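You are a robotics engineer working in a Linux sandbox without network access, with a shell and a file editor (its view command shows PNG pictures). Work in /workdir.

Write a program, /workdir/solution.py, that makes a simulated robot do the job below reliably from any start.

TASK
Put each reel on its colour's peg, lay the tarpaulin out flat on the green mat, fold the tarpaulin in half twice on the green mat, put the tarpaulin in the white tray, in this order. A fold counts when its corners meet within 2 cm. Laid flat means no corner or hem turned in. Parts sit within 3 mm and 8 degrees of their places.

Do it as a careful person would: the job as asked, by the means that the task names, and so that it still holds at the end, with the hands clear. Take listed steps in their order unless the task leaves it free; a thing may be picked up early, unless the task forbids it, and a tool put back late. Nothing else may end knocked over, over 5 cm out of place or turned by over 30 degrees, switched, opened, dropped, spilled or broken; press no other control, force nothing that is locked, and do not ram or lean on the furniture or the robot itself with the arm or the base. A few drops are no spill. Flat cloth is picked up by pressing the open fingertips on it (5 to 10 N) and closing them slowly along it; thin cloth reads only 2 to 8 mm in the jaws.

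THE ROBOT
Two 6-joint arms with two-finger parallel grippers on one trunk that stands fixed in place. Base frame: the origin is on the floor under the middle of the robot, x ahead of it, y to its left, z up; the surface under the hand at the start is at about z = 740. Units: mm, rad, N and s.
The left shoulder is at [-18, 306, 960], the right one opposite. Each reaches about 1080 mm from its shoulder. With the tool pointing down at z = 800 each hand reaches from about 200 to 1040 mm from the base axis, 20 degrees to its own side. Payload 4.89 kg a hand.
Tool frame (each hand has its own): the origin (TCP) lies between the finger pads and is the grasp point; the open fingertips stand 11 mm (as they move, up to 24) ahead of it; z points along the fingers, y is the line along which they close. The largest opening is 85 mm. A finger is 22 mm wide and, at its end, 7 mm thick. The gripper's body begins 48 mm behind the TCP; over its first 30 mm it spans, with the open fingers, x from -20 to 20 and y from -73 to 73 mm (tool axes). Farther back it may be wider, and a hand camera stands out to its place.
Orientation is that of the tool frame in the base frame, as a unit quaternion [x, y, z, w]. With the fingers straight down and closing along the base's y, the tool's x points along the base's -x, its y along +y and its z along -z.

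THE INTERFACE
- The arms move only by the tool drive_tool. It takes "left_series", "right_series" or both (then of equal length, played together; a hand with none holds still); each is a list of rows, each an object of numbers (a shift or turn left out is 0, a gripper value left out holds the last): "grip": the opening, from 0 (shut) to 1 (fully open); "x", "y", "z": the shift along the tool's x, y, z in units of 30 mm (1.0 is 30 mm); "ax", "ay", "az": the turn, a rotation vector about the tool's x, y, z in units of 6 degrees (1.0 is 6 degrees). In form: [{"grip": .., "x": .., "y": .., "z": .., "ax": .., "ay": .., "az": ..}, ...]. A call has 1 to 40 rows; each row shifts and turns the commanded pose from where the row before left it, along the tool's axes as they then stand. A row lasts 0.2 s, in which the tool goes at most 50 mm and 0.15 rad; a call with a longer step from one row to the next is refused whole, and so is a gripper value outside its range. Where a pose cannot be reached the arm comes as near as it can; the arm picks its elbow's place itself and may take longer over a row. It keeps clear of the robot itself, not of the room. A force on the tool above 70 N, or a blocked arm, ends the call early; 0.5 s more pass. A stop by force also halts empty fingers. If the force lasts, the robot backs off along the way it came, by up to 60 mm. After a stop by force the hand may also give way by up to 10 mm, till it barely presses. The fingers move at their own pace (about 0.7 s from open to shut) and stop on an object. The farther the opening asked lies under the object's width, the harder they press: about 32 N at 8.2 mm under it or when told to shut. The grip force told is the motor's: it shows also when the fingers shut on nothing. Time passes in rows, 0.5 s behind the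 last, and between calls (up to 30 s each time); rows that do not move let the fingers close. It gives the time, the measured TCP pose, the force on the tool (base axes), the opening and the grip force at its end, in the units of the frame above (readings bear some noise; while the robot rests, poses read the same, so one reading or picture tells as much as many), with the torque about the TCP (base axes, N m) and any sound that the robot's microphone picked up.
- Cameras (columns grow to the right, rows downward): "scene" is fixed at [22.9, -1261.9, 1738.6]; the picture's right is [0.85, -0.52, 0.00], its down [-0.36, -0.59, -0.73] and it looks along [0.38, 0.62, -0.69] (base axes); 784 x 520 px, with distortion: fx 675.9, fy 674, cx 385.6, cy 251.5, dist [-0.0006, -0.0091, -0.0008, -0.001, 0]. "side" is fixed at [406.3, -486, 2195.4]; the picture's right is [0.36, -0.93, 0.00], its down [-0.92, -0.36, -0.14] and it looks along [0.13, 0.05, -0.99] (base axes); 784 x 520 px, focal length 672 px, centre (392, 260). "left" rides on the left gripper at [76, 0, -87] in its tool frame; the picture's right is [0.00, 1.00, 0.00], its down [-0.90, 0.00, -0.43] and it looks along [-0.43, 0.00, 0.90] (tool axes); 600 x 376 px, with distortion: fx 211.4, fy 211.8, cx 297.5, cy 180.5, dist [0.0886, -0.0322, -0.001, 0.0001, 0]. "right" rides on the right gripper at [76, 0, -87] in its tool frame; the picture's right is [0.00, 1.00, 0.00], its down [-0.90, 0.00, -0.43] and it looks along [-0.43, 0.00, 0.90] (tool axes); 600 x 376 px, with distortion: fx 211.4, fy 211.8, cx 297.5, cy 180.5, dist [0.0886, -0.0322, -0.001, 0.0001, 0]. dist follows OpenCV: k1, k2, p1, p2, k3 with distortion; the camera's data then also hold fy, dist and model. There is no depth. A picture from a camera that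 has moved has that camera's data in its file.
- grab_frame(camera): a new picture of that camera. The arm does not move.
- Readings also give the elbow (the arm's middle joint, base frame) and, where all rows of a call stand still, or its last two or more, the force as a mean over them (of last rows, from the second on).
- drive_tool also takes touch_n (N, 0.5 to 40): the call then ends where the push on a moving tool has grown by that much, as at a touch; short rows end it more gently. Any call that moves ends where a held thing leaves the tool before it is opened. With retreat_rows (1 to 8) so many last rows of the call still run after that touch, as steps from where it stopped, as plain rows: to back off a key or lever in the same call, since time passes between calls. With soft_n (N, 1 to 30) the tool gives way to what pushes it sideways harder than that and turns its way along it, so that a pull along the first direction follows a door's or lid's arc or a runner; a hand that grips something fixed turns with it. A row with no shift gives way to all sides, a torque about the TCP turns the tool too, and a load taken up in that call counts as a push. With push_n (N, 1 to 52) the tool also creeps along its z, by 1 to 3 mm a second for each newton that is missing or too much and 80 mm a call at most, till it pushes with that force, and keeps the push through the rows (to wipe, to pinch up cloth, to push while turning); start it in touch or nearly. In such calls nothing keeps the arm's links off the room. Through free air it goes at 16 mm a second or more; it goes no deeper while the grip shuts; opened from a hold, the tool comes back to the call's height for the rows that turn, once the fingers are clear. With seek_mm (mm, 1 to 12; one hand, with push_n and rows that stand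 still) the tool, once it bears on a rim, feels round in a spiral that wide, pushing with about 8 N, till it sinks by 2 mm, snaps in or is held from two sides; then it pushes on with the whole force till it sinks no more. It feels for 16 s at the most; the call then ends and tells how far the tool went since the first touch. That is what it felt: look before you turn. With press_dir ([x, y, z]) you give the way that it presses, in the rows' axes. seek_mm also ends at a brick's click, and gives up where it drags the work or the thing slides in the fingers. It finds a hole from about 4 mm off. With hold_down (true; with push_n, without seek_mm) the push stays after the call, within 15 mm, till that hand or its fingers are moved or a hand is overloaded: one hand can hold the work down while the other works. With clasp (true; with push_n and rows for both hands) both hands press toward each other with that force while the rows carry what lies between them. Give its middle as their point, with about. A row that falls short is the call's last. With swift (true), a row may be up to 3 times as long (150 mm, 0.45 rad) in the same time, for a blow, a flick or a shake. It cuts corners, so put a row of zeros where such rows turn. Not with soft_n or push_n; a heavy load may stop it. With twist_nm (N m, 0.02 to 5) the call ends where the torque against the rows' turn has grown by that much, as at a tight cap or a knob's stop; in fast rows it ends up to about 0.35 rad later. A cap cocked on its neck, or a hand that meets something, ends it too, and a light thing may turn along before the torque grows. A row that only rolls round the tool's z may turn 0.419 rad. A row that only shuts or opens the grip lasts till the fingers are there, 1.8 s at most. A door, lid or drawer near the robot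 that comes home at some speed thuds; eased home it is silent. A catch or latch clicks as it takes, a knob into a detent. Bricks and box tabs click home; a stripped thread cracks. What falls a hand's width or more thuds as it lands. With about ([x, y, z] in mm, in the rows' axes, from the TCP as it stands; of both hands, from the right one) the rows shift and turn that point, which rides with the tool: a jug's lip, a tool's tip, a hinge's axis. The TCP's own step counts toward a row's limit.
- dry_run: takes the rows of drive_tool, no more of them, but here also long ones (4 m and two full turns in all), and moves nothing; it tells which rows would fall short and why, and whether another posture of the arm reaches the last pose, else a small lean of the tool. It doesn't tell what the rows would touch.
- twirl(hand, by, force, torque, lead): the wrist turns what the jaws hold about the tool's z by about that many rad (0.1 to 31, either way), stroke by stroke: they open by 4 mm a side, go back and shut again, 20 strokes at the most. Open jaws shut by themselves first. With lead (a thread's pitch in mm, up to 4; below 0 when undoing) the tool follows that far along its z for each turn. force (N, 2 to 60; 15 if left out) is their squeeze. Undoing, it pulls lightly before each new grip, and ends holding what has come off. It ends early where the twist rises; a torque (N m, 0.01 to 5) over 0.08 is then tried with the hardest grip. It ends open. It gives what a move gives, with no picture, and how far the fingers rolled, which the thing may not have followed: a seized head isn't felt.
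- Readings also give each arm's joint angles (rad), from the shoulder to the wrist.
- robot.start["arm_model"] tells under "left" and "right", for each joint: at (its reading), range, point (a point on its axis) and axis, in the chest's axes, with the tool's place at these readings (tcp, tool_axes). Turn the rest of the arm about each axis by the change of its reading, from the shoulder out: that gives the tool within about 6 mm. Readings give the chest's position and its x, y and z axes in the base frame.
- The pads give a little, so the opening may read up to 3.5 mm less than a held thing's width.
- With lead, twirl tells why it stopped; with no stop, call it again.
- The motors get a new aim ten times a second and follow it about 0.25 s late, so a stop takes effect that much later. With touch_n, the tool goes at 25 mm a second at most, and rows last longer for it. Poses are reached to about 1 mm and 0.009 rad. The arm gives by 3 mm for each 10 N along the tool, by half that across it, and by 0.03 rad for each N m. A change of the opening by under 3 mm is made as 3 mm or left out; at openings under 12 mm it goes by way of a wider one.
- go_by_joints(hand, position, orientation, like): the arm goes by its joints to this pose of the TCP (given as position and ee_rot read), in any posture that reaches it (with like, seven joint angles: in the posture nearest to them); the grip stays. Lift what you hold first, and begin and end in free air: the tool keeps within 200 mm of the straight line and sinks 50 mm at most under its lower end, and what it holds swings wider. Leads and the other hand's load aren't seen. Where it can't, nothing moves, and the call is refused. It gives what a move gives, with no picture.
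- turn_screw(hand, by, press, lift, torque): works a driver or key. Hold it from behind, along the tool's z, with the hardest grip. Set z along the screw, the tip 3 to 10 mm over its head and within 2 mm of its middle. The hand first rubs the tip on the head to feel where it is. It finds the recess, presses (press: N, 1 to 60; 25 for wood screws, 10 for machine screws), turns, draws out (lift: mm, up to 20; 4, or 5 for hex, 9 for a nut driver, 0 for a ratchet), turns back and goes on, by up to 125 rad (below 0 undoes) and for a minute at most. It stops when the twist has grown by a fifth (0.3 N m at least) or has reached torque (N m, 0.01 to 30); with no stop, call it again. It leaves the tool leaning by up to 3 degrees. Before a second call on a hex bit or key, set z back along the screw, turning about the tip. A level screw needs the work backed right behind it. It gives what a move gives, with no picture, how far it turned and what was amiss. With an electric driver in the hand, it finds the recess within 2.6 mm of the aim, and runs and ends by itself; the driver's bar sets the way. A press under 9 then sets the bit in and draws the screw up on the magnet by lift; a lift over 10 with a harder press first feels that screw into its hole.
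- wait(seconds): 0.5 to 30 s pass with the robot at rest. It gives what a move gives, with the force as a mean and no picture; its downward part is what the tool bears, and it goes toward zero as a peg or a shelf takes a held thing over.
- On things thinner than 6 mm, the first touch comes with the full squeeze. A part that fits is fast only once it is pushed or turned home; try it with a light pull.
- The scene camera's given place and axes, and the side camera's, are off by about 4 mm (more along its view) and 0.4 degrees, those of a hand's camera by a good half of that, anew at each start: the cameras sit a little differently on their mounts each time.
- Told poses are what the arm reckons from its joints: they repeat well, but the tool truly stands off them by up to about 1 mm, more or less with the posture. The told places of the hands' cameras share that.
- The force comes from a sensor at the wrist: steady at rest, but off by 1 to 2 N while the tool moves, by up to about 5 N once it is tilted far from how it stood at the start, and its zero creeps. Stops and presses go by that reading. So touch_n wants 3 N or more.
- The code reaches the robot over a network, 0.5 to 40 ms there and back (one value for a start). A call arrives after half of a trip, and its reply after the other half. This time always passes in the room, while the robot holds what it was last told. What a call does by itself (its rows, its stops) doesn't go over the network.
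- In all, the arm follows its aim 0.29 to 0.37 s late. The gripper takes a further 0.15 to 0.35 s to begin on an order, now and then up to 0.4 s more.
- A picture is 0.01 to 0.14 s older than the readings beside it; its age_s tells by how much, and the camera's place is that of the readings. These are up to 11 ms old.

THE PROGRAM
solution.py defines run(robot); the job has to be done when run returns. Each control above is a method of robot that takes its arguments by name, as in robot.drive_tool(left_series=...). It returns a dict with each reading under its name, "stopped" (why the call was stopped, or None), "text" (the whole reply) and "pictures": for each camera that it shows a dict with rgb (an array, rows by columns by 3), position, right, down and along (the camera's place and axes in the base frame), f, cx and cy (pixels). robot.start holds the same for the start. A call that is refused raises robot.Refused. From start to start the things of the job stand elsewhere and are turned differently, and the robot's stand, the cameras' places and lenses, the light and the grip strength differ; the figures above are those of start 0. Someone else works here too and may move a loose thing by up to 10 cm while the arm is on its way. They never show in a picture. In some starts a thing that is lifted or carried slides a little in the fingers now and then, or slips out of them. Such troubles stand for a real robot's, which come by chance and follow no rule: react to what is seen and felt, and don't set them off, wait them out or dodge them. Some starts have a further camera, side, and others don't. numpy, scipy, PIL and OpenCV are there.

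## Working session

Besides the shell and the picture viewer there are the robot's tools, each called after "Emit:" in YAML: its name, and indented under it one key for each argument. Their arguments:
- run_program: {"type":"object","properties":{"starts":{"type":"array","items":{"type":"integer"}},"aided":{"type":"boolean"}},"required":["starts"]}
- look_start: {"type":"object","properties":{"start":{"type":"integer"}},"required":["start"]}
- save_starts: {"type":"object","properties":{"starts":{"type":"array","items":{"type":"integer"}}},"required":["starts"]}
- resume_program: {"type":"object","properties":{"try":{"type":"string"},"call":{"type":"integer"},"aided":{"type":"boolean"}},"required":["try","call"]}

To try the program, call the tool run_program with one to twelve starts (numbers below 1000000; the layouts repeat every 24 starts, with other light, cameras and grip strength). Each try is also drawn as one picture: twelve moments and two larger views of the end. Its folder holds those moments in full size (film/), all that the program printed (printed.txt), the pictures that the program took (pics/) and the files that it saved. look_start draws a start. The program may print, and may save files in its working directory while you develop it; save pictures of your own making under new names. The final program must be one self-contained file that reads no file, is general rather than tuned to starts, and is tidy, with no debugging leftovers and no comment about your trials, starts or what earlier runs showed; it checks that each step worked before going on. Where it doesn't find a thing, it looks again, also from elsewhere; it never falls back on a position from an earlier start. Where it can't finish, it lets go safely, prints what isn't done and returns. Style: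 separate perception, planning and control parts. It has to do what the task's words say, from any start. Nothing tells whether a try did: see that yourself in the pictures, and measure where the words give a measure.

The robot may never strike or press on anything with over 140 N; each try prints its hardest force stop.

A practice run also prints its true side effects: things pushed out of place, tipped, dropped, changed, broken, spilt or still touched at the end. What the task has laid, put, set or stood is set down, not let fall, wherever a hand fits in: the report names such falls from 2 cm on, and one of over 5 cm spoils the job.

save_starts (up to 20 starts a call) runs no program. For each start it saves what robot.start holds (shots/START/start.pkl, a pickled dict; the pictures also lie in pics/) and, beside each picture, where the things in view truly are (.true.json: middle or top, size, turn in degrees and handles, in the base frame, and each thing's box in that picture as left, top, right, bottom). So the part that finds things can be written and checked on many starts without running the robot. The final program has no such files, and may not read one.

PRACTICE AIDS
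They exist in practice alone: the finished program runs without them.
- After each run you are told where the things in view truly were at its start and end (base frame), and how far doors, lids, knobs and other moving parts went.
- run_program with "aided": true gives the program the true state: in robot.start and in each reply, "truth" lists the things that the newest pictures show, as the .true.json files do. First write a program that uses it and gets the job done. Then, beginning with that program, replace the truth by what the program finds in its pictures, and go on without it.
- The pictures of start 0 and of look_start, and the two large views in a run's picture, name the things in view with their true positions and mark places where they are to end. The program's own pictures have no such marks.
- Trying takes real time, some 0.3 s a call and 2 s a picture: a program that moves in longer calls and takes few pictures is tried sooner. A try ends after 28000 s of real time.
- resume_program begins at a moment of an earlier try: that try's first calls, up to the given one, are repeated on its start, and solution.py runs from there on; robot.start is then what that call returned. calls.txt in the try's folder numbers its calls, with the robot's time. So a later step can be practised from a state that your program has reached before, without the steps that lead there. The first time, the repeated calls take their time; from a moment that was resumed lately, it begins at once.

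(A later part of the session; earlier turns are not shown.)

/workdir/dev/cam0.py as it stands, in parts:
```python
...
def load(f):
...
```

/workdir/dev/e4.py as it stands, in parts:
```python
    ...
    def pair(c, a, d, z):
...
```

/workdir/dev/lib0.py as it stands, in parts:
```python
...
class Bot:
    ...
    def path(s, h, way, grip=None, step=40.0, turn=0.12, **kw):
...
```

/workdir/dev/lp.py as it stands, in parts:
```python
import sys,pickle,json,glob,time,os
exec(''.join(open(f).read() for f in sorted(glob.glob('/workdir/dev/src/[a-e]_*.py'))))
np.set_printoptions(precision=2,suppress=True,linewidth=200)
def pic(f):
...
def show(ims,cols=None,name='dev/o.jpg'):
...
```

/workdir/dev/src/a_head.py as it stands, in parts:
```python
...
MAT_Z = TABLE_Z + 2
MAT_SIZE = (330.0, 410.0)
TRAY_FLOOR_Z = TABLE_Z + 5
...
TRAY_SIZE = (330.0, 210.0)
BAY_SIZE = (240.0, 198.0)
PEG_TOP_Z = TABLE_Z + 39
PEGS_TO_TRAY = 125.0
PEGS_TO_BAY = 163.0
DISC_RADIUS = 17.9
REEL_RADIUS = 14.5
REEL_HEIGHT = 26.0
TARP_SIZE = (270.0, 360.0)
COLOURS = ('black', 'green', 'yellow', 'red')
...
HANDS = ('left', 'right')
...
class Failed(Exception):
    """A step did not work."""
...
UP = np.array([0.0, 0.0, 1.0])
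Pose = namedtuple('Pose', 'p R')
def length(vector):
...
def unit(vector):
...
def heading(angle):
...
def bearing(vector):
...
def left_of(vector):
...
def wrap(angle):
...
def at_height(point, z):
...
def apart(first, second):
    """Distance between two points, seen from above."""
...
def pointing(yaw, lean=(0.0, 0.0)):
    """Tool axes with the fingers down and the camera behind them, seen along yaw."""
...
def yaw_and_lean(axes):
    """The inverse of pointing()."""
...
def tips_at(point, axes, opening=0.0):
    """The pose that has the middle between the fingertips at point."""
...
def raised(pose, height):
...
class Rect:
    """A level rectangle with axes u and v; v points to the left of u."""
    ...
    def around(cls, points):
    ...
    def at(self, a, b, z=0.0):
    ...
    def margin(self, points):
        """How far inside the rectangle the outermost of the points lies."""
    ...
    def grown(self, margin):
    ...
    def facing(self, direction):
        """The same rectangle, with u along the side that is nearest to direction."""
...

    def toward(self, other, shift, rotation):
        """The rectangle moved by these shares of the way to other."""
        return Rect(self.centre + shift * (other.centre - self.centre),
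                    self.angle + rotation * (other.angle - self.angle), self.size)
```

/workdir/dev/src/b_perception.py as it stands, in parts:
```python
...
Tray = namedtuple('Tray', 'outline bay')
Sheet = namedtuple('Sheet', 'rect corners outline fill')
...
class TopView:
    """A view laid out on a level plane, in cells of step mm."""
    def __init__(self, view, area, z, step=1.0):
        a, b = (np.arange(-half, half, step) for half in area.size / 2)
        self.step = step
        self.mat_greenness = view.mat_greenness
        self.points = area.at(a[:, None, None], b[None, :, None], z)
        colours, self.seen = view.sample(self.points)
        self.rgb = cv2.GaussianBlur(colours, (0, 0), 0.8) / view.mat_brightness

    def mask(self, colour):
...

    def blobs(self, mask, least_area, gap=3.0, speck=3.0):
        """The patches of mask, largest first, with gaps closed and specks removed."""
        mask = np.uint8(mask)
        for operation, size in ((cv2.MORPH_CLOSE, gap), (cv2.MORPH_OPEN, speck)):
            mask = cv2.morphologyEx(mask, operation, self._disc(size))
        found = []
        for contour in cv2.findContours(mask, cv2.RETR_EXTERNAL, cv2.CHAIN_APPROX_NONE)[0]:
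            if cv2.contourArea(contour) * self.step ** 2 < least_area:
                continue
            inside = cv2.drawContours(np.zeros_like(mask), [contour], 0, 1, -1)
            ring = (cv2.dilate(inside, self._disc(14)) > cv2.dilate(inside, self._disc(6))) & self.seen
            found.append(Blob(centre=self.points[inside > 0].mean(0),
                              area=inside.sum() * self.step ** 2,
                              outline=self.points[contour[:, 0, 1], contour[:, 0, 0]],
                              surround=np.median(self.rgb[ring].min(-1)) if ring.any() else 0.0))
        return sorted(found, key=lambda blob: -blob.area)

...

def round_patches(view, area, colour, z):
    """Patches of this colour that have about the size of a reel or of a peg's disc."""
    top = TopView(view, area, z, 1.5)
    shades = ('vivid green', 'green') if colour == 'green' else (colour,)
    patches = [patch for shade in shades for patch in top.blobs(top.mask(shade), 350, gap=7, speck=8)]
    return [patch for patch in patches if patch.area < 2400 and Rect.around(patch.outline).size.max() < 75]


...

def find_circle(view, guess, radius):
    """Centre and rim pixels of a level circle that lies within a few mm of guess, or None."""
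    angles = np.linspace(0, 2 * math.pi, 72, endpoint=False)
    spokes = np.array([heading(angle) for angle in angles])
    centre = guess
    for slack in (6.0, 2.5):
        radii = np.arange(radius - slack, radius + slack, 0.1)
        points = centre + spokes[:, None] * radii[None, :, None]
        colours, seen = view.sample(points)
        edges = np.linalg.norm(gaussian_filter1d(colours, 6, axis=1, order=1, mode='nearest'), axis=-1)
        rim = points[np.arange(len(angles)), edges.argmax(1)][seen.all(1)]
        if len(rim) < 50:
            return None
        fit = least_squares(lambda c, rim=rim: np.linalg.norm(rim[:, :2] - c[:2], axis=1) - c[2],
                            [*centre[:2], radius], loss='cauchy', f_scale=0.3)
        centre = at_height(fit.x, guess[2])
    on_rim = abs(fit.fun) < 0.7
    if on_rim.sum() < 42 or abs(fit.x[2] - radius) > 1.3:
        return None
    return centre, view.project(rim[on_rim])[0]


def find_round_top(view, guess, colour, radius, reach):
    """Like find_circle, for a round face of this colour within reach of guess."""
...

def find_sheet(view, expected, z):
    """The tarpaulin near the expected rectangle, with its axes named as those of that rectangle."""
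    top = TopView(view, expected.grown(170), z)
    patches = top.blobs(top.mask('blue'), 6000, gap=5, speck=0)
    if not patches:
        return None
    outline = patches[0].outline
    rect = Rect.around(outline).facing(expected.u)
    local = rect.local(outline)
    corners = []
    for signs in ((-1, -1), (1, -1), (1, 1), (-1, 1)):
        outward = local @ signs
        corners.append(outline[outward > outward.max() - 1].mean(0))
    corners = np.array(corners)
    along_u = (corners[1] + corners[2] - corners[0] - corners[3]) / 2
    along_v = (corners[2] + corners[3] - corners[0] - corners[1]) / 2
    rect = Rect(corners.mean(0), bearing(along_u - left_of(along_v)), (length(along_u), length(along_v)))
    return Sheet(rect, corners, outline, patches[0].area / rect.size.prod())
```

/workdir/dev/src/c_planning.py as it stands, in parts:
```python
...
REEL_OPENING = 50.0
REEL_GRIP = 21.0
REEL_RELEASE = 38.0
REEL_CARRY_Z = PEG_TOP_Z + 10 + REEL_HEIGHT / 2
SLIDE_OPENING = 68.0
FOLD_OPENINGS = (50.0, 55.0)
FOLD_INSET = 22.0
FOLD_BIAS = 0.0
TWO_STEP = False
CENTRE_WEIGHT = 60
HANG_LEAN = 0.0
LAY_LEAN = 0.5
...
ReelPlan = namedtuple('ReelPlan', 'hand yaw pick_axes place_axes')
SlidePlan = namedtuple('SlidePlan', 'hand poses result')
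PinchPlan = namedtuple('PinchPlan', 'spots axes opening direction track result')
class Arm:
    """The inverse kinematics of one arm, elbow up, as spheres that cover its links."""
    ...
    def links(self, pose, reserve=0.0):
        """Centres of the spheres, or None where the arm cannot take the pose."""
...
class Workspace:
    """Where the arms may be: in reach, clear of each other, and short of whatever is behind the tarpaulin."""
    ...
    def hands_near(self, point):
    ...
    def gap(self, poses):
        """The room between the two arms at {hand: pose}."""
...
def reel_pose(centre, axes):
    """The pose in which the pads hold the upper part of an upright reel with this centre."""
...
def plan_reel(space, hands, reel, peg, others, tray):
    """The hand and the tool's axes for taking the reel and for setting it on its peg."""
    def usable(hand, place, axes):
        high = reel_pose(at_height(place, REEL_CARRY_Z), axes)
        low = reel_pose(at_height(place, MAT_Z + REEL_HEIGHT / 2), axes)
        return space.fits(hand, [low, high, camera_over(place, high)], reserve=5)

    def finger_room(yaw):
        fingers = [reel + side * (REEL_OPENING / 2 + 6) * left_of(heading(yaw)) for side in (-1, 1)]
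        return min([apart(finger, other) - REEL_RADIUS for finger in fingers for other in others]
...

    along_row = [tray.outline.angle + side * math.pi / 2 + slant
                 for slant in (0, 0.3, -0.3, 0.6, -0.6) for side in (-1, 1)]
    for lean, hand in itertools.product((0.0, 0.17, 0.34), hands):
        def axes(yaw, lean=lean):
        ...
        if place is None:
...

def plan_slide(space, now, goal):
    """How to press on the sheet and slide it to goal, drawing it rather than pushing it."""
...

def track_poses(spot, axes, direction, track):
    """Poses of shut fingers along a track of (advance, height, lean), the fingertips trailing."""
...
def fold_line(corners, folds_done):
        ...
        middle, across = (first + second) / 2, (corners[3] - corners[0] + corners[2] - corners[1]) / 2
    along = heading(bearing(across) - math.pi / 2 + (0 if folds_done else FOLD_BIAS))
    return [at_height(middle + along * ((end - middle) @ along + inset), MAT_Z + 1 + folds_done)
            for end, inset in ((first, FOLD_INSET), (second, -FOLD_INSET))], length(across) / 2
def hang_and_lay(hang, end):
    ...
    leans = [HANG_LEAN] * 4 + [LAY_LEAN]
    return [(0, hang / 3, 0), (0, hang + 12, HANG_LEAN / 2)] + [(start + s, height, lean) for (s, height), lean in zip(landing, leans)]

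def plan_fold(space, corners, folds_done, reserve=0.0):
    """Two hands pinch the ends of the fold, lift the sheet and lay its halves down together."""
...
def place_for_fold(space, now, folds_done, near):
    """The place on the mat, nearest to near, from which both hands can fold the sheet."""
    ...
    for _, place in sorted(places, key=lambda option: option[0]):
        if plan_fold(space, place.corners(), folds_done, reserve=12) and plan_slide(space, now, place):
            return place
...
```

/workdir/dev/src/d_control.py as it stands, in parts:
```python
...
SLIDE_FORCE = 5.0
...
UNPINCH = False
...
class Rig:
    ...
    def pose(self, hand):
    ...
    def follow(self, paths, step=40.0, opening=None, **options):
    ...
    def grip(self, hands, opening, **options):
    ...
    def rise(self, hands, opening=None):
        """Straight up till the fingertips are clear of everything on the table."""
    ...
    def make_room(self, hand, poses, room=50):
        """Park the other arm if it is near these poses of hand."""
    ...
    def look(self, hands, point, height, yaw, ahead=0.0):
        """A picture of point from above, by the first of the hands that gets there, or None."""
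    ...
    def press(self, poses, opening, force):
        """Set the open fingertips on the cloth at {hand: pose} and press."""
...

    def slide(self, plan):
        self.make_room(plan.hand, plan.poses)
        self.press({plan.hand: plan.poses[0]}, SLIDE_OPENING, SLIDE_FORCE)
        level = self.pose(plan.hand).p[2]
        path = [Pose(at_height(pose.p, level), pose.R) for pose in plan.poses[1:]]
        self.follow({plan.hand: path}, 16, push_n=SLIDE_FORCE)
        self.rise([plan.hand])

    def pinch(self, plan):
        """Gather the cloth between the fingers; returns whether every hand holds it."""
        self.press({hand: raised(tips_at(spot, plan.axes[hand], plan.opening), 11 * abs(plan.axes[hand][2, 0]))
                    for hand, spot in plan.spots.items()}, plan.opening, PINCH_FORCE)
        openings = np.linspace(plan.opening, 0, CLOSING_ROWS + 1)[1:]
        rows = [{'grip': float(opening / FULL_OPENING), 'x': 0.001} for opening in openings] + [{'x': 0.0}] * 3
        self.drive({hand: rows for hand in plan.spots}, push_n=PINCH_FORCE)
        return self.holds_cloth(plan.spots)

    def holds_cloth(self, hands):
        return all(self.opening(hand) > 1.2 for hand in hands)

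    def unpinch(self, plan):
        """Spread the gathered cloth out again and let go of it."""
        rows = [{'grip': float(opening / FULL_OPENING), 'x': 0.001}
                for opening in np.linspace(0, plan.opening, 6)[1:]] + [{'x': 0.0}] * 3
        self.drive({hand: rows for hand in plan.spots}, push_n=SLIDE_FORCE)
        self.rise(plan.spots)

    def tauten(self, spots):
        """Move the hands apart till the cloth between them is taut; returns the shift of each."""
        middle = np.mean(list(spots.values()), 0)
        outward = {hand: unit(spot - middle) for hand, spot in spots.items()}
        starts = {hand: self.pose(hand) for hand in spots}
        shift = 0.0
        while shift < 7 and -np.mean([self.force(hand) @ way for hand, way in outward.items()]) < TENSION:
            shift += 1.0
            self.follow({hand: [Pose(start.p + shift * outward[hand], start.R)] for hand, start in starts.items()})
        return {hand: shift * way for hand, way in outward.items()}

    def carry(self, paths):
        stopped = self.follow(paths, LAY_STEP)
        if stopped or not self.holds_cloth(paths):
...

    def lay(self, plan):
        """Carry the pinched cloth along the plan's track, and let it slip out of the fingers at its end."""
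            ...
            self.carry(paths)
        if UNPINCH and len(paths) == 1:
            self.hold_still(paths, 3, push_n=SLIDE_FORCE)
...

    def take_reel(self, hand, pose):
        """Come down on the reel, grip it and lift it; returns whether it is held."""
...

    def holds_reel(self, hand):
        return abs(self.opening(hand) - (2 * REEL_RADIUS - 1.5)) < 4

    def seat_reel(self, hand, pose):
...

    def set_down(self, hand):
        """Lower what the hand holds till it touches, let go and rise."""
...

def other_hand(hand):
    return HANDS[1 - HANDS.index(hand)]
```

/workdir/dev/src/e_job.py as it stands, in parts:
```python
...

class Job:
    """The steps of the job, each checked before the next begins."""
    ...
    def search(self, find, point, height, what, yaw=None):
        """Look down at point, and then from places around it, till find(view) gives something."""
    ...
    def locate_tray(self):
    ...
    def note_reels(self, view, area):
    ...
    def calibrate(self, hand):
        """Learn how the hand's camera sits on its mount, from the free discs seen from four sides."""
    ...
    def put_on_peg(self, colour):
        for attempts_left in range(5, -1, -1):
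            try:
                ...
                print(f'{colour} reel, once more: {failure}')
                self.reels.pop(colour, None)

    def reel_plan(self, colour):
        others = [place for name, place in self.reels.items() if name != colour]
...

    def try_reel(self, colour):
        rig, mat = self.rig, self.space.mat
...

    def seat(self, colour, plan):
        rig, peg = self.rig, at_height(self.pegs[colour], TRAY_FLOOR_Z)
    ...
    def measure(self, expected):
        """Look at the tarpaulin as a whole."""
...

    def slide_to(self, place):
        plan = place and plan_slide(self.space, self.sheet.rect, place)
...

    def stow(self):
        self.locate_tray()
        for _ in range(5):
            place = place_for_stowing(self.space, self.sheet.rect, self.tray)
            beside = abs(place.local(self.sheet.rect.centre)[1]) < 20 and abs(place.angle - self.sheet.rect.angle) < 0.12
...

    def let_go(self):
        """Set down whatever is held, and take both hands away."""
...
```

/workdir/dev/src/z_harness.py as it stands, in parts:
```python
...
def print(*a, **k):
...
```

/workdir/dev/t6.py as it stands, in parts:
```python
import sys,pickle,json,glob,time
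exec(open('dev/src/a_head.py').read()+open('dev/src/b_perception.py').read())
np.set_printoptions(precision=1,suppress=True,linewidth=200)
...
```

View /workdir/dev/o.jpg

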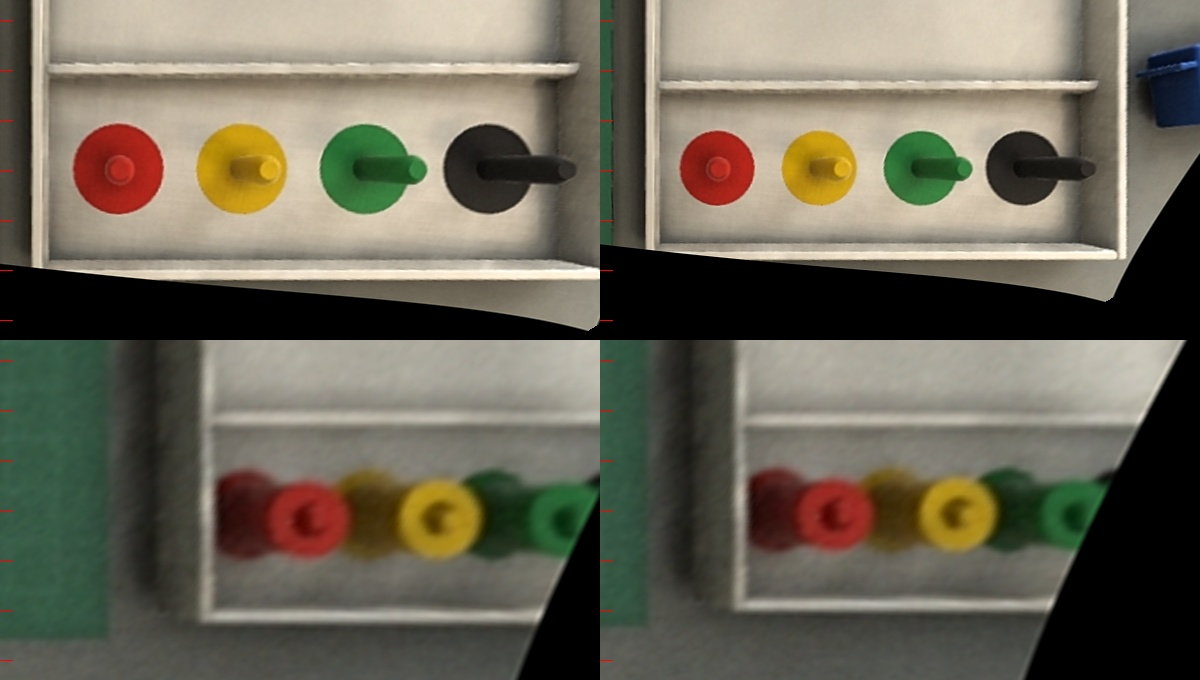

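```bash
cd /workdir; cp -r dev/src dev/src_bak1; python3 - <<'E'
import re
def sub(path, old, new, count=1):
    s=open(path).read(); assert old in s, (path, old[:60]); open(path,'w').write(s.replace(old,new,count))
def cut(path, start, end, new):
    s=open(path).read(); i=s.index(start); j=s.index(end,i) if end else len(s); open(path,'w').write(s[:i]+new+s[j:])
A,B,C,D,E=['dev/src/'+n for n in ('a_head.py','b_perception.py','c_planning.py','d_control.py','e_job.py')]
sub(A,"DISC_RADIUS = 17.9\n","PEGS_TO_DIVIDER = 39.0\nWALL = 4.0\nPEG_RADIUS = 5.0\nDISC_RADIUS = 17.9\n")
cut(A,"    def toward(self","\n\n\n","@@")
s=open(A).read(); s=s[:s.index("@@")].rstrip()+"\n\n\n"; open(A,'w').write(s)

# ---------------- perception
sub(B,"        self.step = step\n","        self.area, self.z, self.step, self.eye = area, z, step, view.position\n")
sub(B,"    def blobs(self, mask,",'''    def columns(self, columns):
        """The cells in which upright cylinders, each (place, radius, top), show."""
        covered = np.zeros(self.seen.shape, np.uint8)
        for place, radius, top in columns:
            for z in np.arange(TRAY_FLOOR_Z, top + 1, 2.0):
                scale = (self.eye[2] - self.z) / (self.eye[2] - z)
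                cell = (self.area.local(self.eye + scale * (place - self.eye)) + self.area.size / 2) / self.step
                cv2.circle(covered, (round(cell[1]), round(cell[0])), round(radius * scale / self.step), 1, -1)
        return covered > 0

    def blobs(self, mask,''')
cut(B,"def round_patches(","def find_circle(",'''def shades(colour):
    return ('vivid green', 'green') if colour == 'green' else (colour,)


def round_patches(view, area, colour, z, ignored=()):
    """Patches of this colour, apart from the ignored columns, that have about the size of a reel or a peg's disc."""
    top = TopView(view, area, z, 1.5)
    masks = [top.mask(shade) & ~top.columns(ignored) for shade in shades(colour)]
    patches = [patch for mask in masks for patch in top.blobs(mask, 220 if ignored else 350, gap=7, speck=8)]
    return [patch for patch in patches if patch.area < 2400 and Rect.around(patch.outline).size.max() < 75]


def find_pegs(view, area):
    """Rough places of the pegs: patches on white, one of each colour, that make an even row."""
    patches = [[patch.centre for patch in round_patches(view, area, colour, TRAY_FLOOR_Z + 4) if patch.surround > 1.1]
               for colour in COLOURS]

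    def unevenness(places):
        places = np.array(places)
        along = places @ np.linalg.svd(places - places.mean(0))[2][0]
        steps = np.diff(places[np.argsort(along)], axis=0)
        return np.linalg.norm(steps - steps.mean(0), axis=1).max() + abs(length(steps.mean(0)) - TRAY_SIZE[1] / 4.25)

    row = min(itertools.product(*patches), key=unevenness, default=None)
    return dict(zip(COLOURS, row)) if row and unevenness(row) < 25 else None


def peg_columns(peg, margin):
    return [(peg, DISC_RADIUS + margin, TRAY_FLOOR_Z), (peg, PEG_RADIUS + margin, PEG_TOP_Z)]


def find_reel(view, area, colour, pegs):
    """Rough place of the reel of this colour, if it is seen off its peg."""
    patches = round_patches(view, area, colour, MAT_Z + REEL_HEIGHT / 2, peg_columns(pegs[colour], 5))
    best = max(patches, key=lambda patch: patch.area ** 1.5 / Rect.around(patch.outline).size.max() ** 2, default=None)
    return None if best is None else best.centre


def find_fallen_reel(view, guess, colour, pegs, seated):
    """The square that a reel on its side shows from above, or None; pegs may hide a part of it."""
    top = TopView(view, Rect(guess, 0.0, (110, 110)), MAT_Z + REEL_RADIUS + 4)
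    hidden = top.columns(peg_columns(pegs[colour], 1.5) + [(peg, PEG_RADIUS, PEG_TOP_Z) for peg in pegs.values()]
                         + [(pegs[name], REEL_RADIUS, TRAY_FLOOR_Z + REEL_HEIGHT) for name in seated])
    cells = np.stack(np.meshgrid(*[np.arange(-28.0, 29)] * 2, [0.0], indexing='ij'), -1)[:, :, 0]
    fits = []
    for shade, angle in itertools.product(shades(colour), np.radians(np.arange(0, 90, 3))):
        own = cv2.morphologyEx(np.uint8(top.mask(shade)), cv2.MORPH_CLOSE, np.ones((5, 5))) * 2.0 - 1
        outside = np.abs(Rect((0, 0), angle, (0, 0)).local(cells)).max(-1) - (REEL_RADIUS + REEL_HEIGHT / 2) / 2
        square = np.clip(-outside, -1, 1) * (outside < 4)
        votes = np.where(hidden, 0.0, own)
        score = cv2.filter2D(votes, -1, np.maximum(square, 0)) + cv2.filter2D(np.maximum(votes, 0), -1, 2 * np.minimum(square, 0))
        best = np.unravel_index(score.argmax(), score.shape)
        fits.append((score[best], top.points[best], angle))
    score, centre, angle = max(fits, key=lambda fit: fit[0])
    return Rect(centre, angle, (2 * REEL_RADIUS,) * 2) if score > 170 else None


''')
cut(B,"def find_sheet(",None,'''def corner_of(outline, outward):
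    """Where the two edges meet that form the outline's corner in the direction outward."""
    reach = outline @ outward
    tip = outline[reach > reach.max() - 1].mean(0)
    offsets = outline - tip
    near = abs(np.linalg.norm(offsets, axis=1) - 20) < 14
    edges = [outline[near & (side * offsets @ left_of(outward) > 0), :2] for side in (-1, 1)]
    if min(map(len, edges)) < 8:
        return tip
    normals = [np.linalg.svd(edge - edge.mean(0))[2][1] for edge in edges]
    meeting = np.linalg.lstsq(normals, [normal @ edge.mean(0) for normal, edge in zip(normals, edges)], rcond=None)[0]
    return at_height(meeting, tip[2]) if apart(meeting, tip) < 7 else tip


def find_sheet(view, expected, z):
    """The tarpaulin near the expected rectangle, with its axes named as those of that rectangle."""
    top = TopView(view, expected.grown(170), z)
    patches = top.blobs(top.mask('blue'), 6000, gap=5, speck=0)
    if not patches:
        return None
    outline = patches[0].outline
    rect = Rect.around(outline).facing(expected.u)
    corners = np.array([corner_of(outline, heading(rect.angle + (2 * k - 3) * math.pi / 4)) for k in range(4)])
    along_u = (corners[1] + corners[2] - corners[0] - corners[3]) / 2
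    along_v = (corners[2] + corners[3] - corners[0] - corners[1]) / 2
    rect = Rect(corners.mean(0), bearing(along_u - left_of(along_v)), (length(along_u), length(along_v)))
    return Sheet(rect, corners, outline, patches[0].area / rect.size.prod())


def find_corner(view, guess, outward):
    """The corner of the tarpaulin that lies near guess beside the shut fingers, or None."""
    view = copy.copy(view)
    view.finger_slope = 0.5
    top = TopView(view, Rect(guess, 0.0, (130, 130)), guess[2], 0.7)
    patches = top.blobs(top.mask('blue'), 500, gap=3, speck=0)
    corner = corner_of(patches[0].outline, outward) if patches else None
    return corner if patches and apart(corner, guess) < 45 else None


''')

# ---------------- planning
sub(C,"SLIDE_OPENING = 68.0\n","TIPPING_LEAN = 1.13\nSLIDE_OPENING = 42.0\nSLIDE_INSET = 34.0\n")
sub(C,"FOLD_BIAS = 0.0\nTWO_STEP = False\nCENTRE_WEIGHT = 60\n","FOLD_SKEW = 0.2\nTENT_HEIGHT = 50.0\n")
sub(C,"SlidePlan = namedtuple('SlidePlan', 'hand poses result')","RescuePlan = namedtuple('RescuePlan', 'hand pick opening place yaw')\nSlidePlan = namedtuple('SlidePlan', 'paths result')")
sub(C,'''    along_row = [tray.outline.angle + side * math.pi / 2 + slant
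                 for slant in (0, 0.3, -0.3, 0.6, -0.6) for side in (-1, 1)]
''','''    along_row = [tray.outline.facing(reel - peg).angle if False else 0]
''')
sub(C,'''    along_row = [tray.outline.facing(reel - peg).angle if False else 0]
''','''    to_reel = math.copysign(1, tray.outline.v @ (reel - peg))
    along_row = [tray.outline.angle + side * math.pi / 2 + slant
                 for slant in (0, 0.3, -0.3, 0.6, -0.6) for side in (to_reel, -to_reel)]
''')
cut(C,"def plan_slide(","def track_poses(",'''def fallen_reel_pose(centre, axes):
    """The pose in which the pads reach a little past the middle of a reel on its side."""
    return Pose(centre - 16 * axes[:, 2], axes)


def tipped(yaw):
    """Tool axes, leaning with the camera uppermost, that bring a reel picked up at this yaw nearly upright."""
    return pointing(yaw, -TIPPING_LEAN * heading(yaw))


def plan_rescue(space, hands, reel, columns, tray):
    """How to take a fallen reel from among the columns, each (place, radius), and where to stand it up."""
    def finger_room(centre, yaw, opening):
        fingers = [Rect(centre + side * (opening / 2 + 4) * left_of(heading(yaw)), yaw, (22, 8)) for side in (-1, 1)]
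        rooms = [length(np.maximum(abs(finger.local(place)) - finger.size / 2, 0)) - radius
                 for finger in fingers for place, radius in columns]
        for corner in np.vstack([finger.corners() for finger in fingers]):
            inside = tray.outline.margin(corner)
            divider = abs(tray.outline.local(corner)[0] + PEGS_TO_TRAY - PEGS_TO_DIVIDER) if inside > 0 else math.inf
            rooms.append(min(abs(inside - WALL / 2), divider) - WALL / 2)
        return min(rooms + [8])

    z = (TRAY_FLOOR_Z if tray.outline.margin(reel.centre) > 0 else MAT_Z) + REEL_RADIUS
    picks = []
    for quarter, shift, opening in itertools.product(range(4), np.linspace(-9, 9, 7), (44.0, 35.0)):
        yaw = reel.angle + quarter * math.pi / 2
        centre = at_height(reel.centre + shift * heading(yaw), z)
        room = finger_room(centre, yaw, opening)
        if room > -1.5:
            picks.append((room - 0.2 * abs(shift) + 0.05 * opening, fallen_reel_pose(centre, pointing(yaw)), opening))
    for (_, pick, opening), hand in itertools.product(sorted(picks, key=lambda option: -option[0]), hands):
        if space.fits(hand, [pick, raised(pick, 60)], reserve=5):
            tipping = _tipping_place(space, hand, [place for place, _ in columns])
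            if tipping:
                return RescuePlan(hand, pick, opening, *tipping)
    return None


def _tipping_place(space, hand, others):
    """The place on the mat and the yaw that give the leaning hand most room."""
    options = []
    for a, b, yaw in itertools.product(range(-120, 121, 40), range(-120, 81, 40), np.radians(range(0, 360, 45))):
        place = space.mat.at(a, b, MAT_Z + REEL_RADIUS)
        body = [place + distance * heading(yaw) for distance in (0, 50, 100)]
        room = min(apart(point, other) for point in body for other in others)
        options.append((min(room, 110, 2 * space.mat.grown(30).margin(body[-1])) - 0.05 * math.hypot(a, b), place, yaw))
    for _, place, yaw in sorted(options, key=lambda option: -option[0]):
        leaning = fallen_reel_pose(place, tipped(yaw))
        upright = fallen_reel_pose(place, pointing(yaw))
        if space.fits(hand, [leaning, raised(leaning, 60), upright, raised(upright, 60)], reserve=15):
            if np.min((space.arms[hand].links(leaning)[:, 2] - Arm.RADII)[:7]) > PEG_TOP_Z + 10:
                return place, yaw
    return None


def trailing(now, spot, legs):
    """The rectangles that a sheet passes as it trails behind the drawn spot.

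    Each leg is (slant, distance): the spot moves at that slant to the line from the sheet's middle.
    """
    hitch = length(spot) + (0.27 * length(now.size)) ** 2 / length(spot)
    slants, steps = np.repeat(np.reshape(legs, (-1, 2)) * [1, 1 / 3], 3, axis=0).T
    swings = steps * np.sin(slants) / hitch
    angles = now.angle + np.cumsum(swings)
    moves = steps * np.exp(1j * (angles - swings / 2 + bearing(spot) + slants))
    centres = complex(*now.at(*spot)[:2]) + np.cumsum(moves) - complex(*spot) * np.exp(1j * angles)
    return [Rect((centre.real, centre.imag), angle, now.size) for centre, angle in zip(centres, angles)]


def _press_paths(space, hand, points, angles):
    """The ways (cost, poses) in which a hand can press on the cloth all along these points."""
    paths = []
    for lean, quarter in itertools.product((0, 0.2, -0.2, 0.4, -0.4), range(4)):
        yaws = np.array(angles) + quarter * math.pi / 2
        poses = [raised(tips_at(at_height(point, MAT_Z + 2), pointing(yaw, lean * heading(yaw)), SLIDE_OPENING),
                        11 * abs(lean)) for point, yaw in zip(points, yaws)]
        if space.fits(hand, poses + [raised(poses[0], 62)], reserve=5):
            paths.append((abs(lean) + 0.01 * abs(wrap(yaws[0] - space.arms[hand].facing(poses[0]))), poses))
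    return sorted(paths, key=lambda path: path[0])


def plan_pull(space, now, goal):
    """One hand presses near the sheet's rim and draws it toward goal; cloth that is pushed or twisted rucks up."""
    start = space.mat.local(now.corners())
    low = np.minimum(start.min(0), -space.mat.size / 2 - (45, 15))
    high = np.maximum(start.max(0), space.mat.size / 2 + (150, 60))

    def misfit(legs, spot, goal):
        corners = np.array([stage.corners() for stage in trailing(now, spot, legs)[2::3]])
        local = space.mat.local(corners)
        beyond = np.maximum(local - high, low - local).clip(0)
        strain = np.sqrt(legs[1::2] + 1) * (0.1 + 0.25 * legs[::2] ** 2)
        return np.concatenate([(corners[-1] - goal.corners()).ravel() / 2, beyond.ravel(), strain])

    options = []
    for shares, flip in itertools.product(itertools.product((-1, 0, 1), repeat=2), (-math.pi, 0, math.pi)):
        turned = Rect(goal.centre, goal.angle + flip, now.size)
        if any(shares) and abs(turned.angle - now.angle) < 2.2:
            spot = (now.size / 2 - SLIDE_INSET) * shares
            fit = least_squares(misfit, [0, 5] * 3, bounds=([-1.35, 0] * 3, [1.35, 400] * 3), x_scale=[1, 200] * 3,
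                                args=(spot, turned), max_nfev=20)
            options.append((fit.cost, spot, [now] + trailing(now, spot, fit.x)))
    for _, spot, stages in sorted(options, key=lambda option: option[0])[:5]:
        paths = [(cost, hand, poses) for hand in space.hands_near(now.centre) for cost, poses in _press_paths(
            space, hand, [stage.at(*spot) for stage in stages], [stage.angle for stage in stages])]
        if paths:
            _, hand, poses = min(paths, key=lambda path: path[0])
            return SlidePlan({hand: poses}, stages[-1])
    return None


def slack(corners, size):
    """How much each side falls short of its length, as [axis][side]."""
    return np.array([[size[0] - apart(corners[0], corners[1]), size[0] - apart(corners[3], corners[2])],
                     [size[1] - apart(corners[0], corners[3]), size[1] - apart(corners[1], corners[2])]])


def plan_stretch(space, sheet, size, axis):
    """Two hands press near opposite hems and draw the slack out of the sheet, along the side that has most."""
    first, second = slack(sheet.corners, size)[axis].clip(0.1)
    ends = sheet.corners[[[0, 3], [1, 2]] if axis == 0 else [[0, 1], [3, 2]]]
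    for share in np.clip(1.5 * (second - first) / (second + first), -1, 1) * np.array([1, 0.6, 0.3, 0]):
        weight = 0.5 + share * (0.5 - SLIDE_INSET / size[1 - axis])
        hems = [at_height((1 - weight) * one + weight * other, 0) for one, other in ends]
        outward = unit(hems[1] - hems[0])
        travel = max(0.0, size[axis] - apart(*hems)) / 2 + 3
        lines = [[hem + side * outward * distance for distance in (-SLIDE_INSET + 6, -SLIDE_INSET + 6 + travel)]
                 for hem, side in zip(hems, (-1, 1))]
        pairs = [(left[0] + right[0], left[1], right[1]) for order in (lines, lines[::-1])
                 for left, right in itertools.product(*(_press_paths(space, hand, line, [sheet.rect.angle] * 2)
                                                        for hand, line in zip(HANDS, order)))]
        for _, *paths in sorted(pairs, key=lambda pair: pair[0]):
            if all(space.gap(dict(zip(HANDS, poses))) > 15 for poses in zip(*paths)):
                return SlidePlan(dict(zip(HANDS, paths)), Rect(sheet.rect.centre, sheet.rect.angle, size))
    return None


''')
sub(C,"    along = heading(bearing(across) - math.pi / 2 + (0 if folds_done else FOLD_BIAS))\n",
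"    along = -left_of(unit(across))\n    if not folds_done:\n        along = unit(along + FOLD_SKEW * (unit(second - first) - along))\n")
sub(C,"[(0, hang / 3, 0),","[(0, min(TENT_HEIGHT, hang / 3), 0),")
sub(C,"        if plan_fold(space, place.corners(), folds_done, reserve=12) and plan_slide(space, now, place):","        if plan_fold(space, place.corners(), folds_done, reserve=12):")

# ---------------- control
cut(D,"    def slide(self, plan):","    def pinch(self",'''    def slide(self, plan):
        if len(plan.paths) == 1:
            self.make_room(*next(iter(plan.paths.items())))
        self.press({hand: poses[0] for hand, poses in plan.paths.items()}, SLIDE_OPENING, SLIDE_FORCE)
        paths = {hand: [Pose(at_height(pose.p, self.pose(hand).p[2]), pose.R) for pose in poses[1:]]
                 for hand, poses in plan.paths.items()}
        self.follow(paths, 16, push_n=SLIDE_FORCE)
        self.rise(paths)

''')
cut(D,"    def lay(self, plan):","        if UNPINCH",'''    def tent(self, plan):
        """Lift the pinched cloth a little and draw it taut; returns the paths for the rest of the track."""
        paths = {hand: track_poses(at_height(self.tips(hand), spot[2]), self.pose(hand).R, plan.direction, plan.track)
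                 for hand, spot in plan.spots.items()}
        self.carry({hand: path[:1] for hand, path in paths.items()})
        shifts = self.tauten(plan.spots) if len(paths) > 1 else {hand: 0 for hand in paths}
        return {hand: [Pose(pose.p + shifts[hand], pose.R) for pose in path[1:]] for hand, path in paths.items()}

    def put_back(self, plan):
        """Lower the pinched cloth to where it was taken, and let go of it."""
        self.follow({hand: [raised(self.pose(hand), MAT_Z + 12 - self.tips(hand)[2])] for hand in plan.spots}, 15)
        self.grip(plan.spots, plan.opening)
        self.rise(plan.spots)

    def lay(self, plan, paths):
        """Carry the pinched cloth along the paths, and let it slip out of the fingers at their end."""
        if len(paths) > 1:
            self.carry({hand: path[:2] for hand, path in paths.items()})
            self.carry({hand: path[2:] for hand, path in paths.items()})
        else:
            self.carry(paths)
''')
cut(D,"    def take_reel(self","    def holds_reel(",'''    def take_reel(self, hand, pose, opening=REEL_OPENING):
        """Come down on the reel, grip it and lift it."""
        above = raised(pose, REEL_CARRY_Z - MAT_Z - REEL_HEIGHT / 2)
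        self.travel({hand: above}, opening)
        if not self.follow({hand: [pose]}, 12, touch_n=8):
            self.grip([hand], REEL_GRIP)
        gripped = self.holds_reel(hand)
        if not gripped:
            self.grip([hand], opening)
        if self.follow({hand: [above]}, 20) or not self.holds_reel(hand):
            raise Failed('it slipped out of the fingers' if gripped else 'the fingers missed it')

''')
sub(D,"        return abs(self.opening(hand) - (2 * REEL_RADIUS - 1.5)) < 4\n","        return REEL_HEIGHT - 2.5 < self.opening(hand) < 2 * REEL_RADIUS + 3\n\n    def holds_reel_by_its_ends(self, hand):\n        return self.opening(hand) < REEL_HEIGHT + 1\n")
cut(D,"    def set_down(self","\n\ndef other_hand",'''    def set_down(self, hand, pose=None):
        """Lower what the hand holds, over pose if one is given, till it touches; let go and rise."""
        if pose:
            self.travel({hand: Pose(at_height(pose.p, self.pose(hand).p[2]), pose.R)})
            self.follow({hand: [raised(pose, 12)]}, 15)
        self.follow({hand: [raised(self.pose(hand), MAT_Z - self.tips(hand)[2])]}, 6, touch_n=3)
        self.grip([hand], REEL_RELEASE + 6)
        self.rise([hand])
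''')

# ---------------- job
sub(E,"for attempts_left in range(5, -1, -1):","for attempts_left in range(7, -1, -1):")
sub(E,"                self.reels.pop(colour, None)\n","                self.reels.pop(colour, None)\n                self.rig.rise(HANDS)\n")
cut(E,"    def try_reel(self","    def seat(self",'''    def inspect_reel(self, colour):
        """Look at the reel from close by; returns the view, and its centre if it stands upright."""
        rig, mat = self.rig, self.space.mat
        if colour not in self.reels:
            def reel_in(view):
                self.note_reels(view, Rect(mat.at(60, -90), mat.angle, (520, 900)))
                return self.reels.get(colour)

            self.search(reel_in, mat.at(0, -130), 470, 'it')
        guess = at_height(self.reels[colour], MAT_Z + REEL_HEIGHT)
        plan = self.reel_plan(colour) if self.tray.outline.margin(guess) < 0 else None
        if plan and plan.hand not in rig.mounts:
            self.calibrate(plan.hand)
        view = rig.look([plan.hand] if plan else list(rig.mounts) + self.hands, guess, 145, plan.yaw if plan else mat.angle)
        if view is None:
            raise Failed('no hand gets near it')
        top = find_round_top(view, guess, colour, REEL_RADIUS, 20)
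        self.note_reels(view, Rect(guess, 0.0, (220, 220)))
        return view, guess, top and top[0] - REEL_HEIGHT / 2 * UP

    def rescue(self, colour, view, guess):
        """Take a reel that lies on its side, or has fallen into the tray, and stand it on the mat."""
        rig = self.rig
        reel = find_fallen_reel(view, guess, colour, self.pegs, self.seated)
        if reel is None:
            raise Failed('it is no longer where it was seen')
        upright = find_circle(view, at_height(reel.centre, MAT_Z + REEL_HEIGHT + 1.5), REEL_RADIUS)
        columns = [(peg, REEL_RADIUS if name in self.seated else PEG_RADIUS) for name, peg in self.pegs.items()]
        columns += [(place, REEL_RADIUS + 3) for name, place in self.reels.items() if name != colour]
        plan = plan_rescue(self.space, self.hands, reel, columns, self.tray)
        if plan is None:
            raise Failed('there is no room for the fingers beside it')
        hand, across = plan.hand, fallen_reel_pose(plan.place, pointing(plan.yaw))
        rig.take_reel(hand, plan.pick, plan.opening)
        if not upright and rig.holds_reel_by_its_ends(hand):
            quarter = math.copysign(math.pi / 2, wrap(self.space.arms[hand].facing(across) - plan.yaw))
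            rig.set_down(hand, fallen_reel_pose(plan.place, pointing(plan.yaw + quarter)))
            rig.take_reel(hand, across)
        if not upright:
            rig.travel({hand: Pose(at_height(across.p, rig.pose(hand).p[2]), across.R)})
        rig.set_down(hand, across if upright else raised(fallen_reel_pose(plan.place, tipped(plan.yaw)), 4))
        self.reels[colour] = plan.place

    def try_reel(self, colour):
        rig = self.rig
        view, guess, centre = self.inspect_reel(colour)
        if centre is None or self.tray.outline.margin(guess) > 0:
            self.rescue(colour, view, guess)
            _, _, centre = self.inspect_reel(colour)
            if centre is None:
                raise Failed('it does not stand upright')
        self.reels[colour] = centre
        plan = self.reel_plan(colour)
        pick = reel_pose(centre, plan.pick_axes)
        rig.take_reel(plan.hand, pick)
        try:
            self.seat(colour, plan)
        except Failed:
            if rig.holds_reel(plan.hand):
                rig.rise([plan.hand])
                rig.set_down(plan.hand, pick)
                self.locate_tray()
            raise
        self.seated.add(colour)
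        del self.reels[colour]

''')
cut(E,"    def slide_to(self","    def stow(self",'''    def slide(self, plan):
        if not plan:
            raise Failed('the hands cannot reach the tarpaulin where they would have to')
        self.rig.slide(plan)
        self.measure(plan.result)

    def arrange(self):
        """Smooth and move the sheet till it lies flat on the mat where both hands can fold it; returns that plan."""
        mat = self.space.mat
        for _ in range(12):
            size = (self.sheet.rect.size[0], TARP_SIZE[0]) if self.folds_done else TARP_SIZE
            short = slack(self.sheet.corners, size).max(1) * (1 - self.folds_done, 1)
            on_mat = mat.margin(self.sheet.corners) > 2
            stretch = short.max() > FLAT and plan_stretch(self.space, self.sheet, size, short.argmax())
            fold = on_mat and short.max() <= FLAT and plan_fold(self.space, self.sheet.corners, self.folds_done)
            if fold:
                return fold
            if not stretch:
                near = self.sheet.rect.centre if self.folds_done else mat.centre
                place = place_for_fold(self.space, self.sheet.rect, self.folds_done, near)
            self.slide(stretch or place and plan_pull(self.space, self.sheet.rect, place))
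        raise Failed('it does not lie flat on the mat')

    def lay_out(self):
        mat = self.space.mat
        expected = Rect(self.tarp, mat.angle + math.pi / 2, TARP_SIZE)
        sheet = self.search(lambda view: find_sheet(view, expected, MAT_Z), mat.at(0, MAT_SIZE[1] / 2 - 40), 480,
                            'the tarpaulin')
        edge = sheet.corners[0] - sheet.corners[3]
        inward = left_of(unit(edge))
        rect = Rect((sheet.corners[0] + sheet.corners[3] + inward * TARP_SIZE[0]) / 2, bearing(inward), TARP_SIZE)
        place = place_for_fold(self.space, rect, 0, mat.centre)
        self.slide(place and plan_pull(self.space, rect, place))
        self.arrange()

    def corner_gaps(self, plan):
        """How far apart the corners would come to lie, judged from the lifted fold; None if they are not seen."""
        rig = self.rig
        tips = {hand: at_height(rig.tips(hand), MAT_Z + 1 + self.folds_done) for hand in HANDS}
        along = unit(tips['left'] - tips['right'])
        spread = self.sheet.rect.size[1] / 2 - plan.opening / 2 - 0.8 * plan.track[0][1]
        gaps = []
        for hand, outward in zip(HANDS, (along, -along)):
            view = rig.view(hand)
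            corners = [find_corner(view, tips[hand] + FOLD_INSET * outward + spread * side, unit(outward + side))
                       for side in (plan.direction, -plan.direction)]
            if any(corner is None for corner in corners):
                return None
            gaps.append([(corners[1] - corners[0]) @ along,
                         np.diff([abs((corner - tips[hand]) @ left_of(along)) for corner in corners])[0]])
        return np.array(gaps)

    def good_tent(self, gaps, attempt):
        return gaps is not None and np.linalg.norm(gaps, axis=1).max() < 14

    def fold(self):
        for attempt in range(12):
            plan = self.arrange()
            if self.rig.pinch(plan):
                paths = self.rig.tent(plan)
                if self.good_tent(self.corner_gaps(plan), attempt):
                    self.rig.lay(plan, paths)
                    self.folds_done += 1
                    return self.measure(plan.result)
                self.rig.put_back(plan)
            else:
                self.rig.unpinch(plan)
            self.measure(self.sheet.rect)
        raise Failed('the hands got no even hold of the tarpaulin')

''')
cut(E,"    def stow(self","    def let_go(",'''    def stow(self):
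        pass

''')
sub(E,"class Job:","FLAT = 6.0\n\n\nclass Job:")
E
cat > dev/t9.py <<'E'
exec(open('/workdir/dev/lp.py').read())
ims=[]
for s,col,P,seated,pegy in [(8,'green',(451,-152,759),['black'],(440,-195)),(10,'black',(602,-190,759),[],(590,-145)),(22,'black',(670,147,757),[],(540,-145)),(23,'red',(758,-34,760),['black','green','yellow'],(688,-96))]:
    fs=sorted(glob.glob(f'runs/014_start{s}/pics/*.png')); P=np.array(P,float)
    pegs={c:np.array([pegy[0],pegy[1]+(k-1.5)*49.2,745.]) for k,c in enumerate(COLOURS)}
    vs=[pic(f) for f in fs[-6:]]
    v=min(vs,key=lambda v:length(v.position-P)); far=max(vs,key=lambda v:length(v.position-P))
    mat=Rect((pegy[0]+120,pegy[1]+335),0,MAT_SIZE)
    print(s,'cam',v.position-P,'rough',find_reel(far,Rect(mat.at(60,-90),0,(520,900)),col,pegs), 'pegs',[ (find_pegs(x,mat.grown(330)) or {}).get(col) for x in (v,far)])
    t=time.time(); r=find_fallen_reel(v,P,col,pegs,seated); print('  ',r and (r.centre-P,math.degrees(r.angle)),time.time()-t)
    top=TopView(v,Rect(P,0,(110,110)),760.5,0.33); im=top.rgb*v.mat_brightness*1.4
    if r: cv2.polylines(im,[np.int32((top.area.local(r.corners())+55)[:,::-1]/0.33)],True,(1,0,1),1)
    ims.append(im)
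    if r:
        st=pickle.load(open(f'shots/{s}/start.pkl','rb')); space=Workspace(st,mat,mat.at(0,330))
        tray=Tray(Rect(mat.at(5,-335),0,TRAY_SIZE),Rect(mat.at(43,-335),0,BAY_SIZE))
        t=time.time(); p=plan_rescue(space,space.hands_near(mat.centre),r,[(q,REEL_RADIUS if c in seated else PEG_RADIUS) for c,q in pegs.items()],tray)
        print('  ',p and (p.hand,p.pick.p,math.degrees(yaw_and_lean(p.pick.R)[0]),p.opening,mat.local(p.place),math.degrees(p.yaw)),time.time()-t)
show(ims)
E
python3 dev/t9.py
```

```text
8 cam [  2.8  -3.2 152.2] rough [ 451.7  -154.87  755.  ] pegs [array([ 441.11, -219.11,  749.  ]), array([ 441.1 , -218.16,  749.  ])]
   (array([   0.,   -1., -759.]), 84.0) 0.2660841941833496
   ('left', array([ 459.95, -153.94,  775.5 ]), 174.00000000000003, 44.0, array([0., 0.]), 0.0) 0.024079322814941406
10 cam [  1.7 157.8 153. ] rough [ 604.1  -183.71  755.  ] pegs [None, None]
   (array([   7.,    9., -759.]), 51.0) 0.11221075057983398
   ('right', array([ 611.33, -182.89,  775.5 ]), 141.0, 44.0, array([  0., -40.]), 135.0) 0.02728581428527832
22 cam [ -1.    0.4 155.2] rough [664.19 149.69 755.  ] pegs [None, array([ 533.71, -220.92,  749.  ])]
   (array([   3.,    5., -757.]), 9.0) 0.11762452125549316
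   ('left', array([673. , 152. , 772.5]), 9.0, 44.0, array([0., 0.]), 45.0) 0.021996736526489258
23 cam [  0.1  -3.2 151.9] rough [756.74 -39.96 755.  ] pegs [None, array([684.69, -24.79, 749.  ])]
   (array([  -1.,    2., -760.]), 81.0) 0.12156462669372559
   ('right', array([757. , -32. , 775.5]), 171.0, 35.0, array([ -80., -120.]), 135.0) 0.04038596153259277
```

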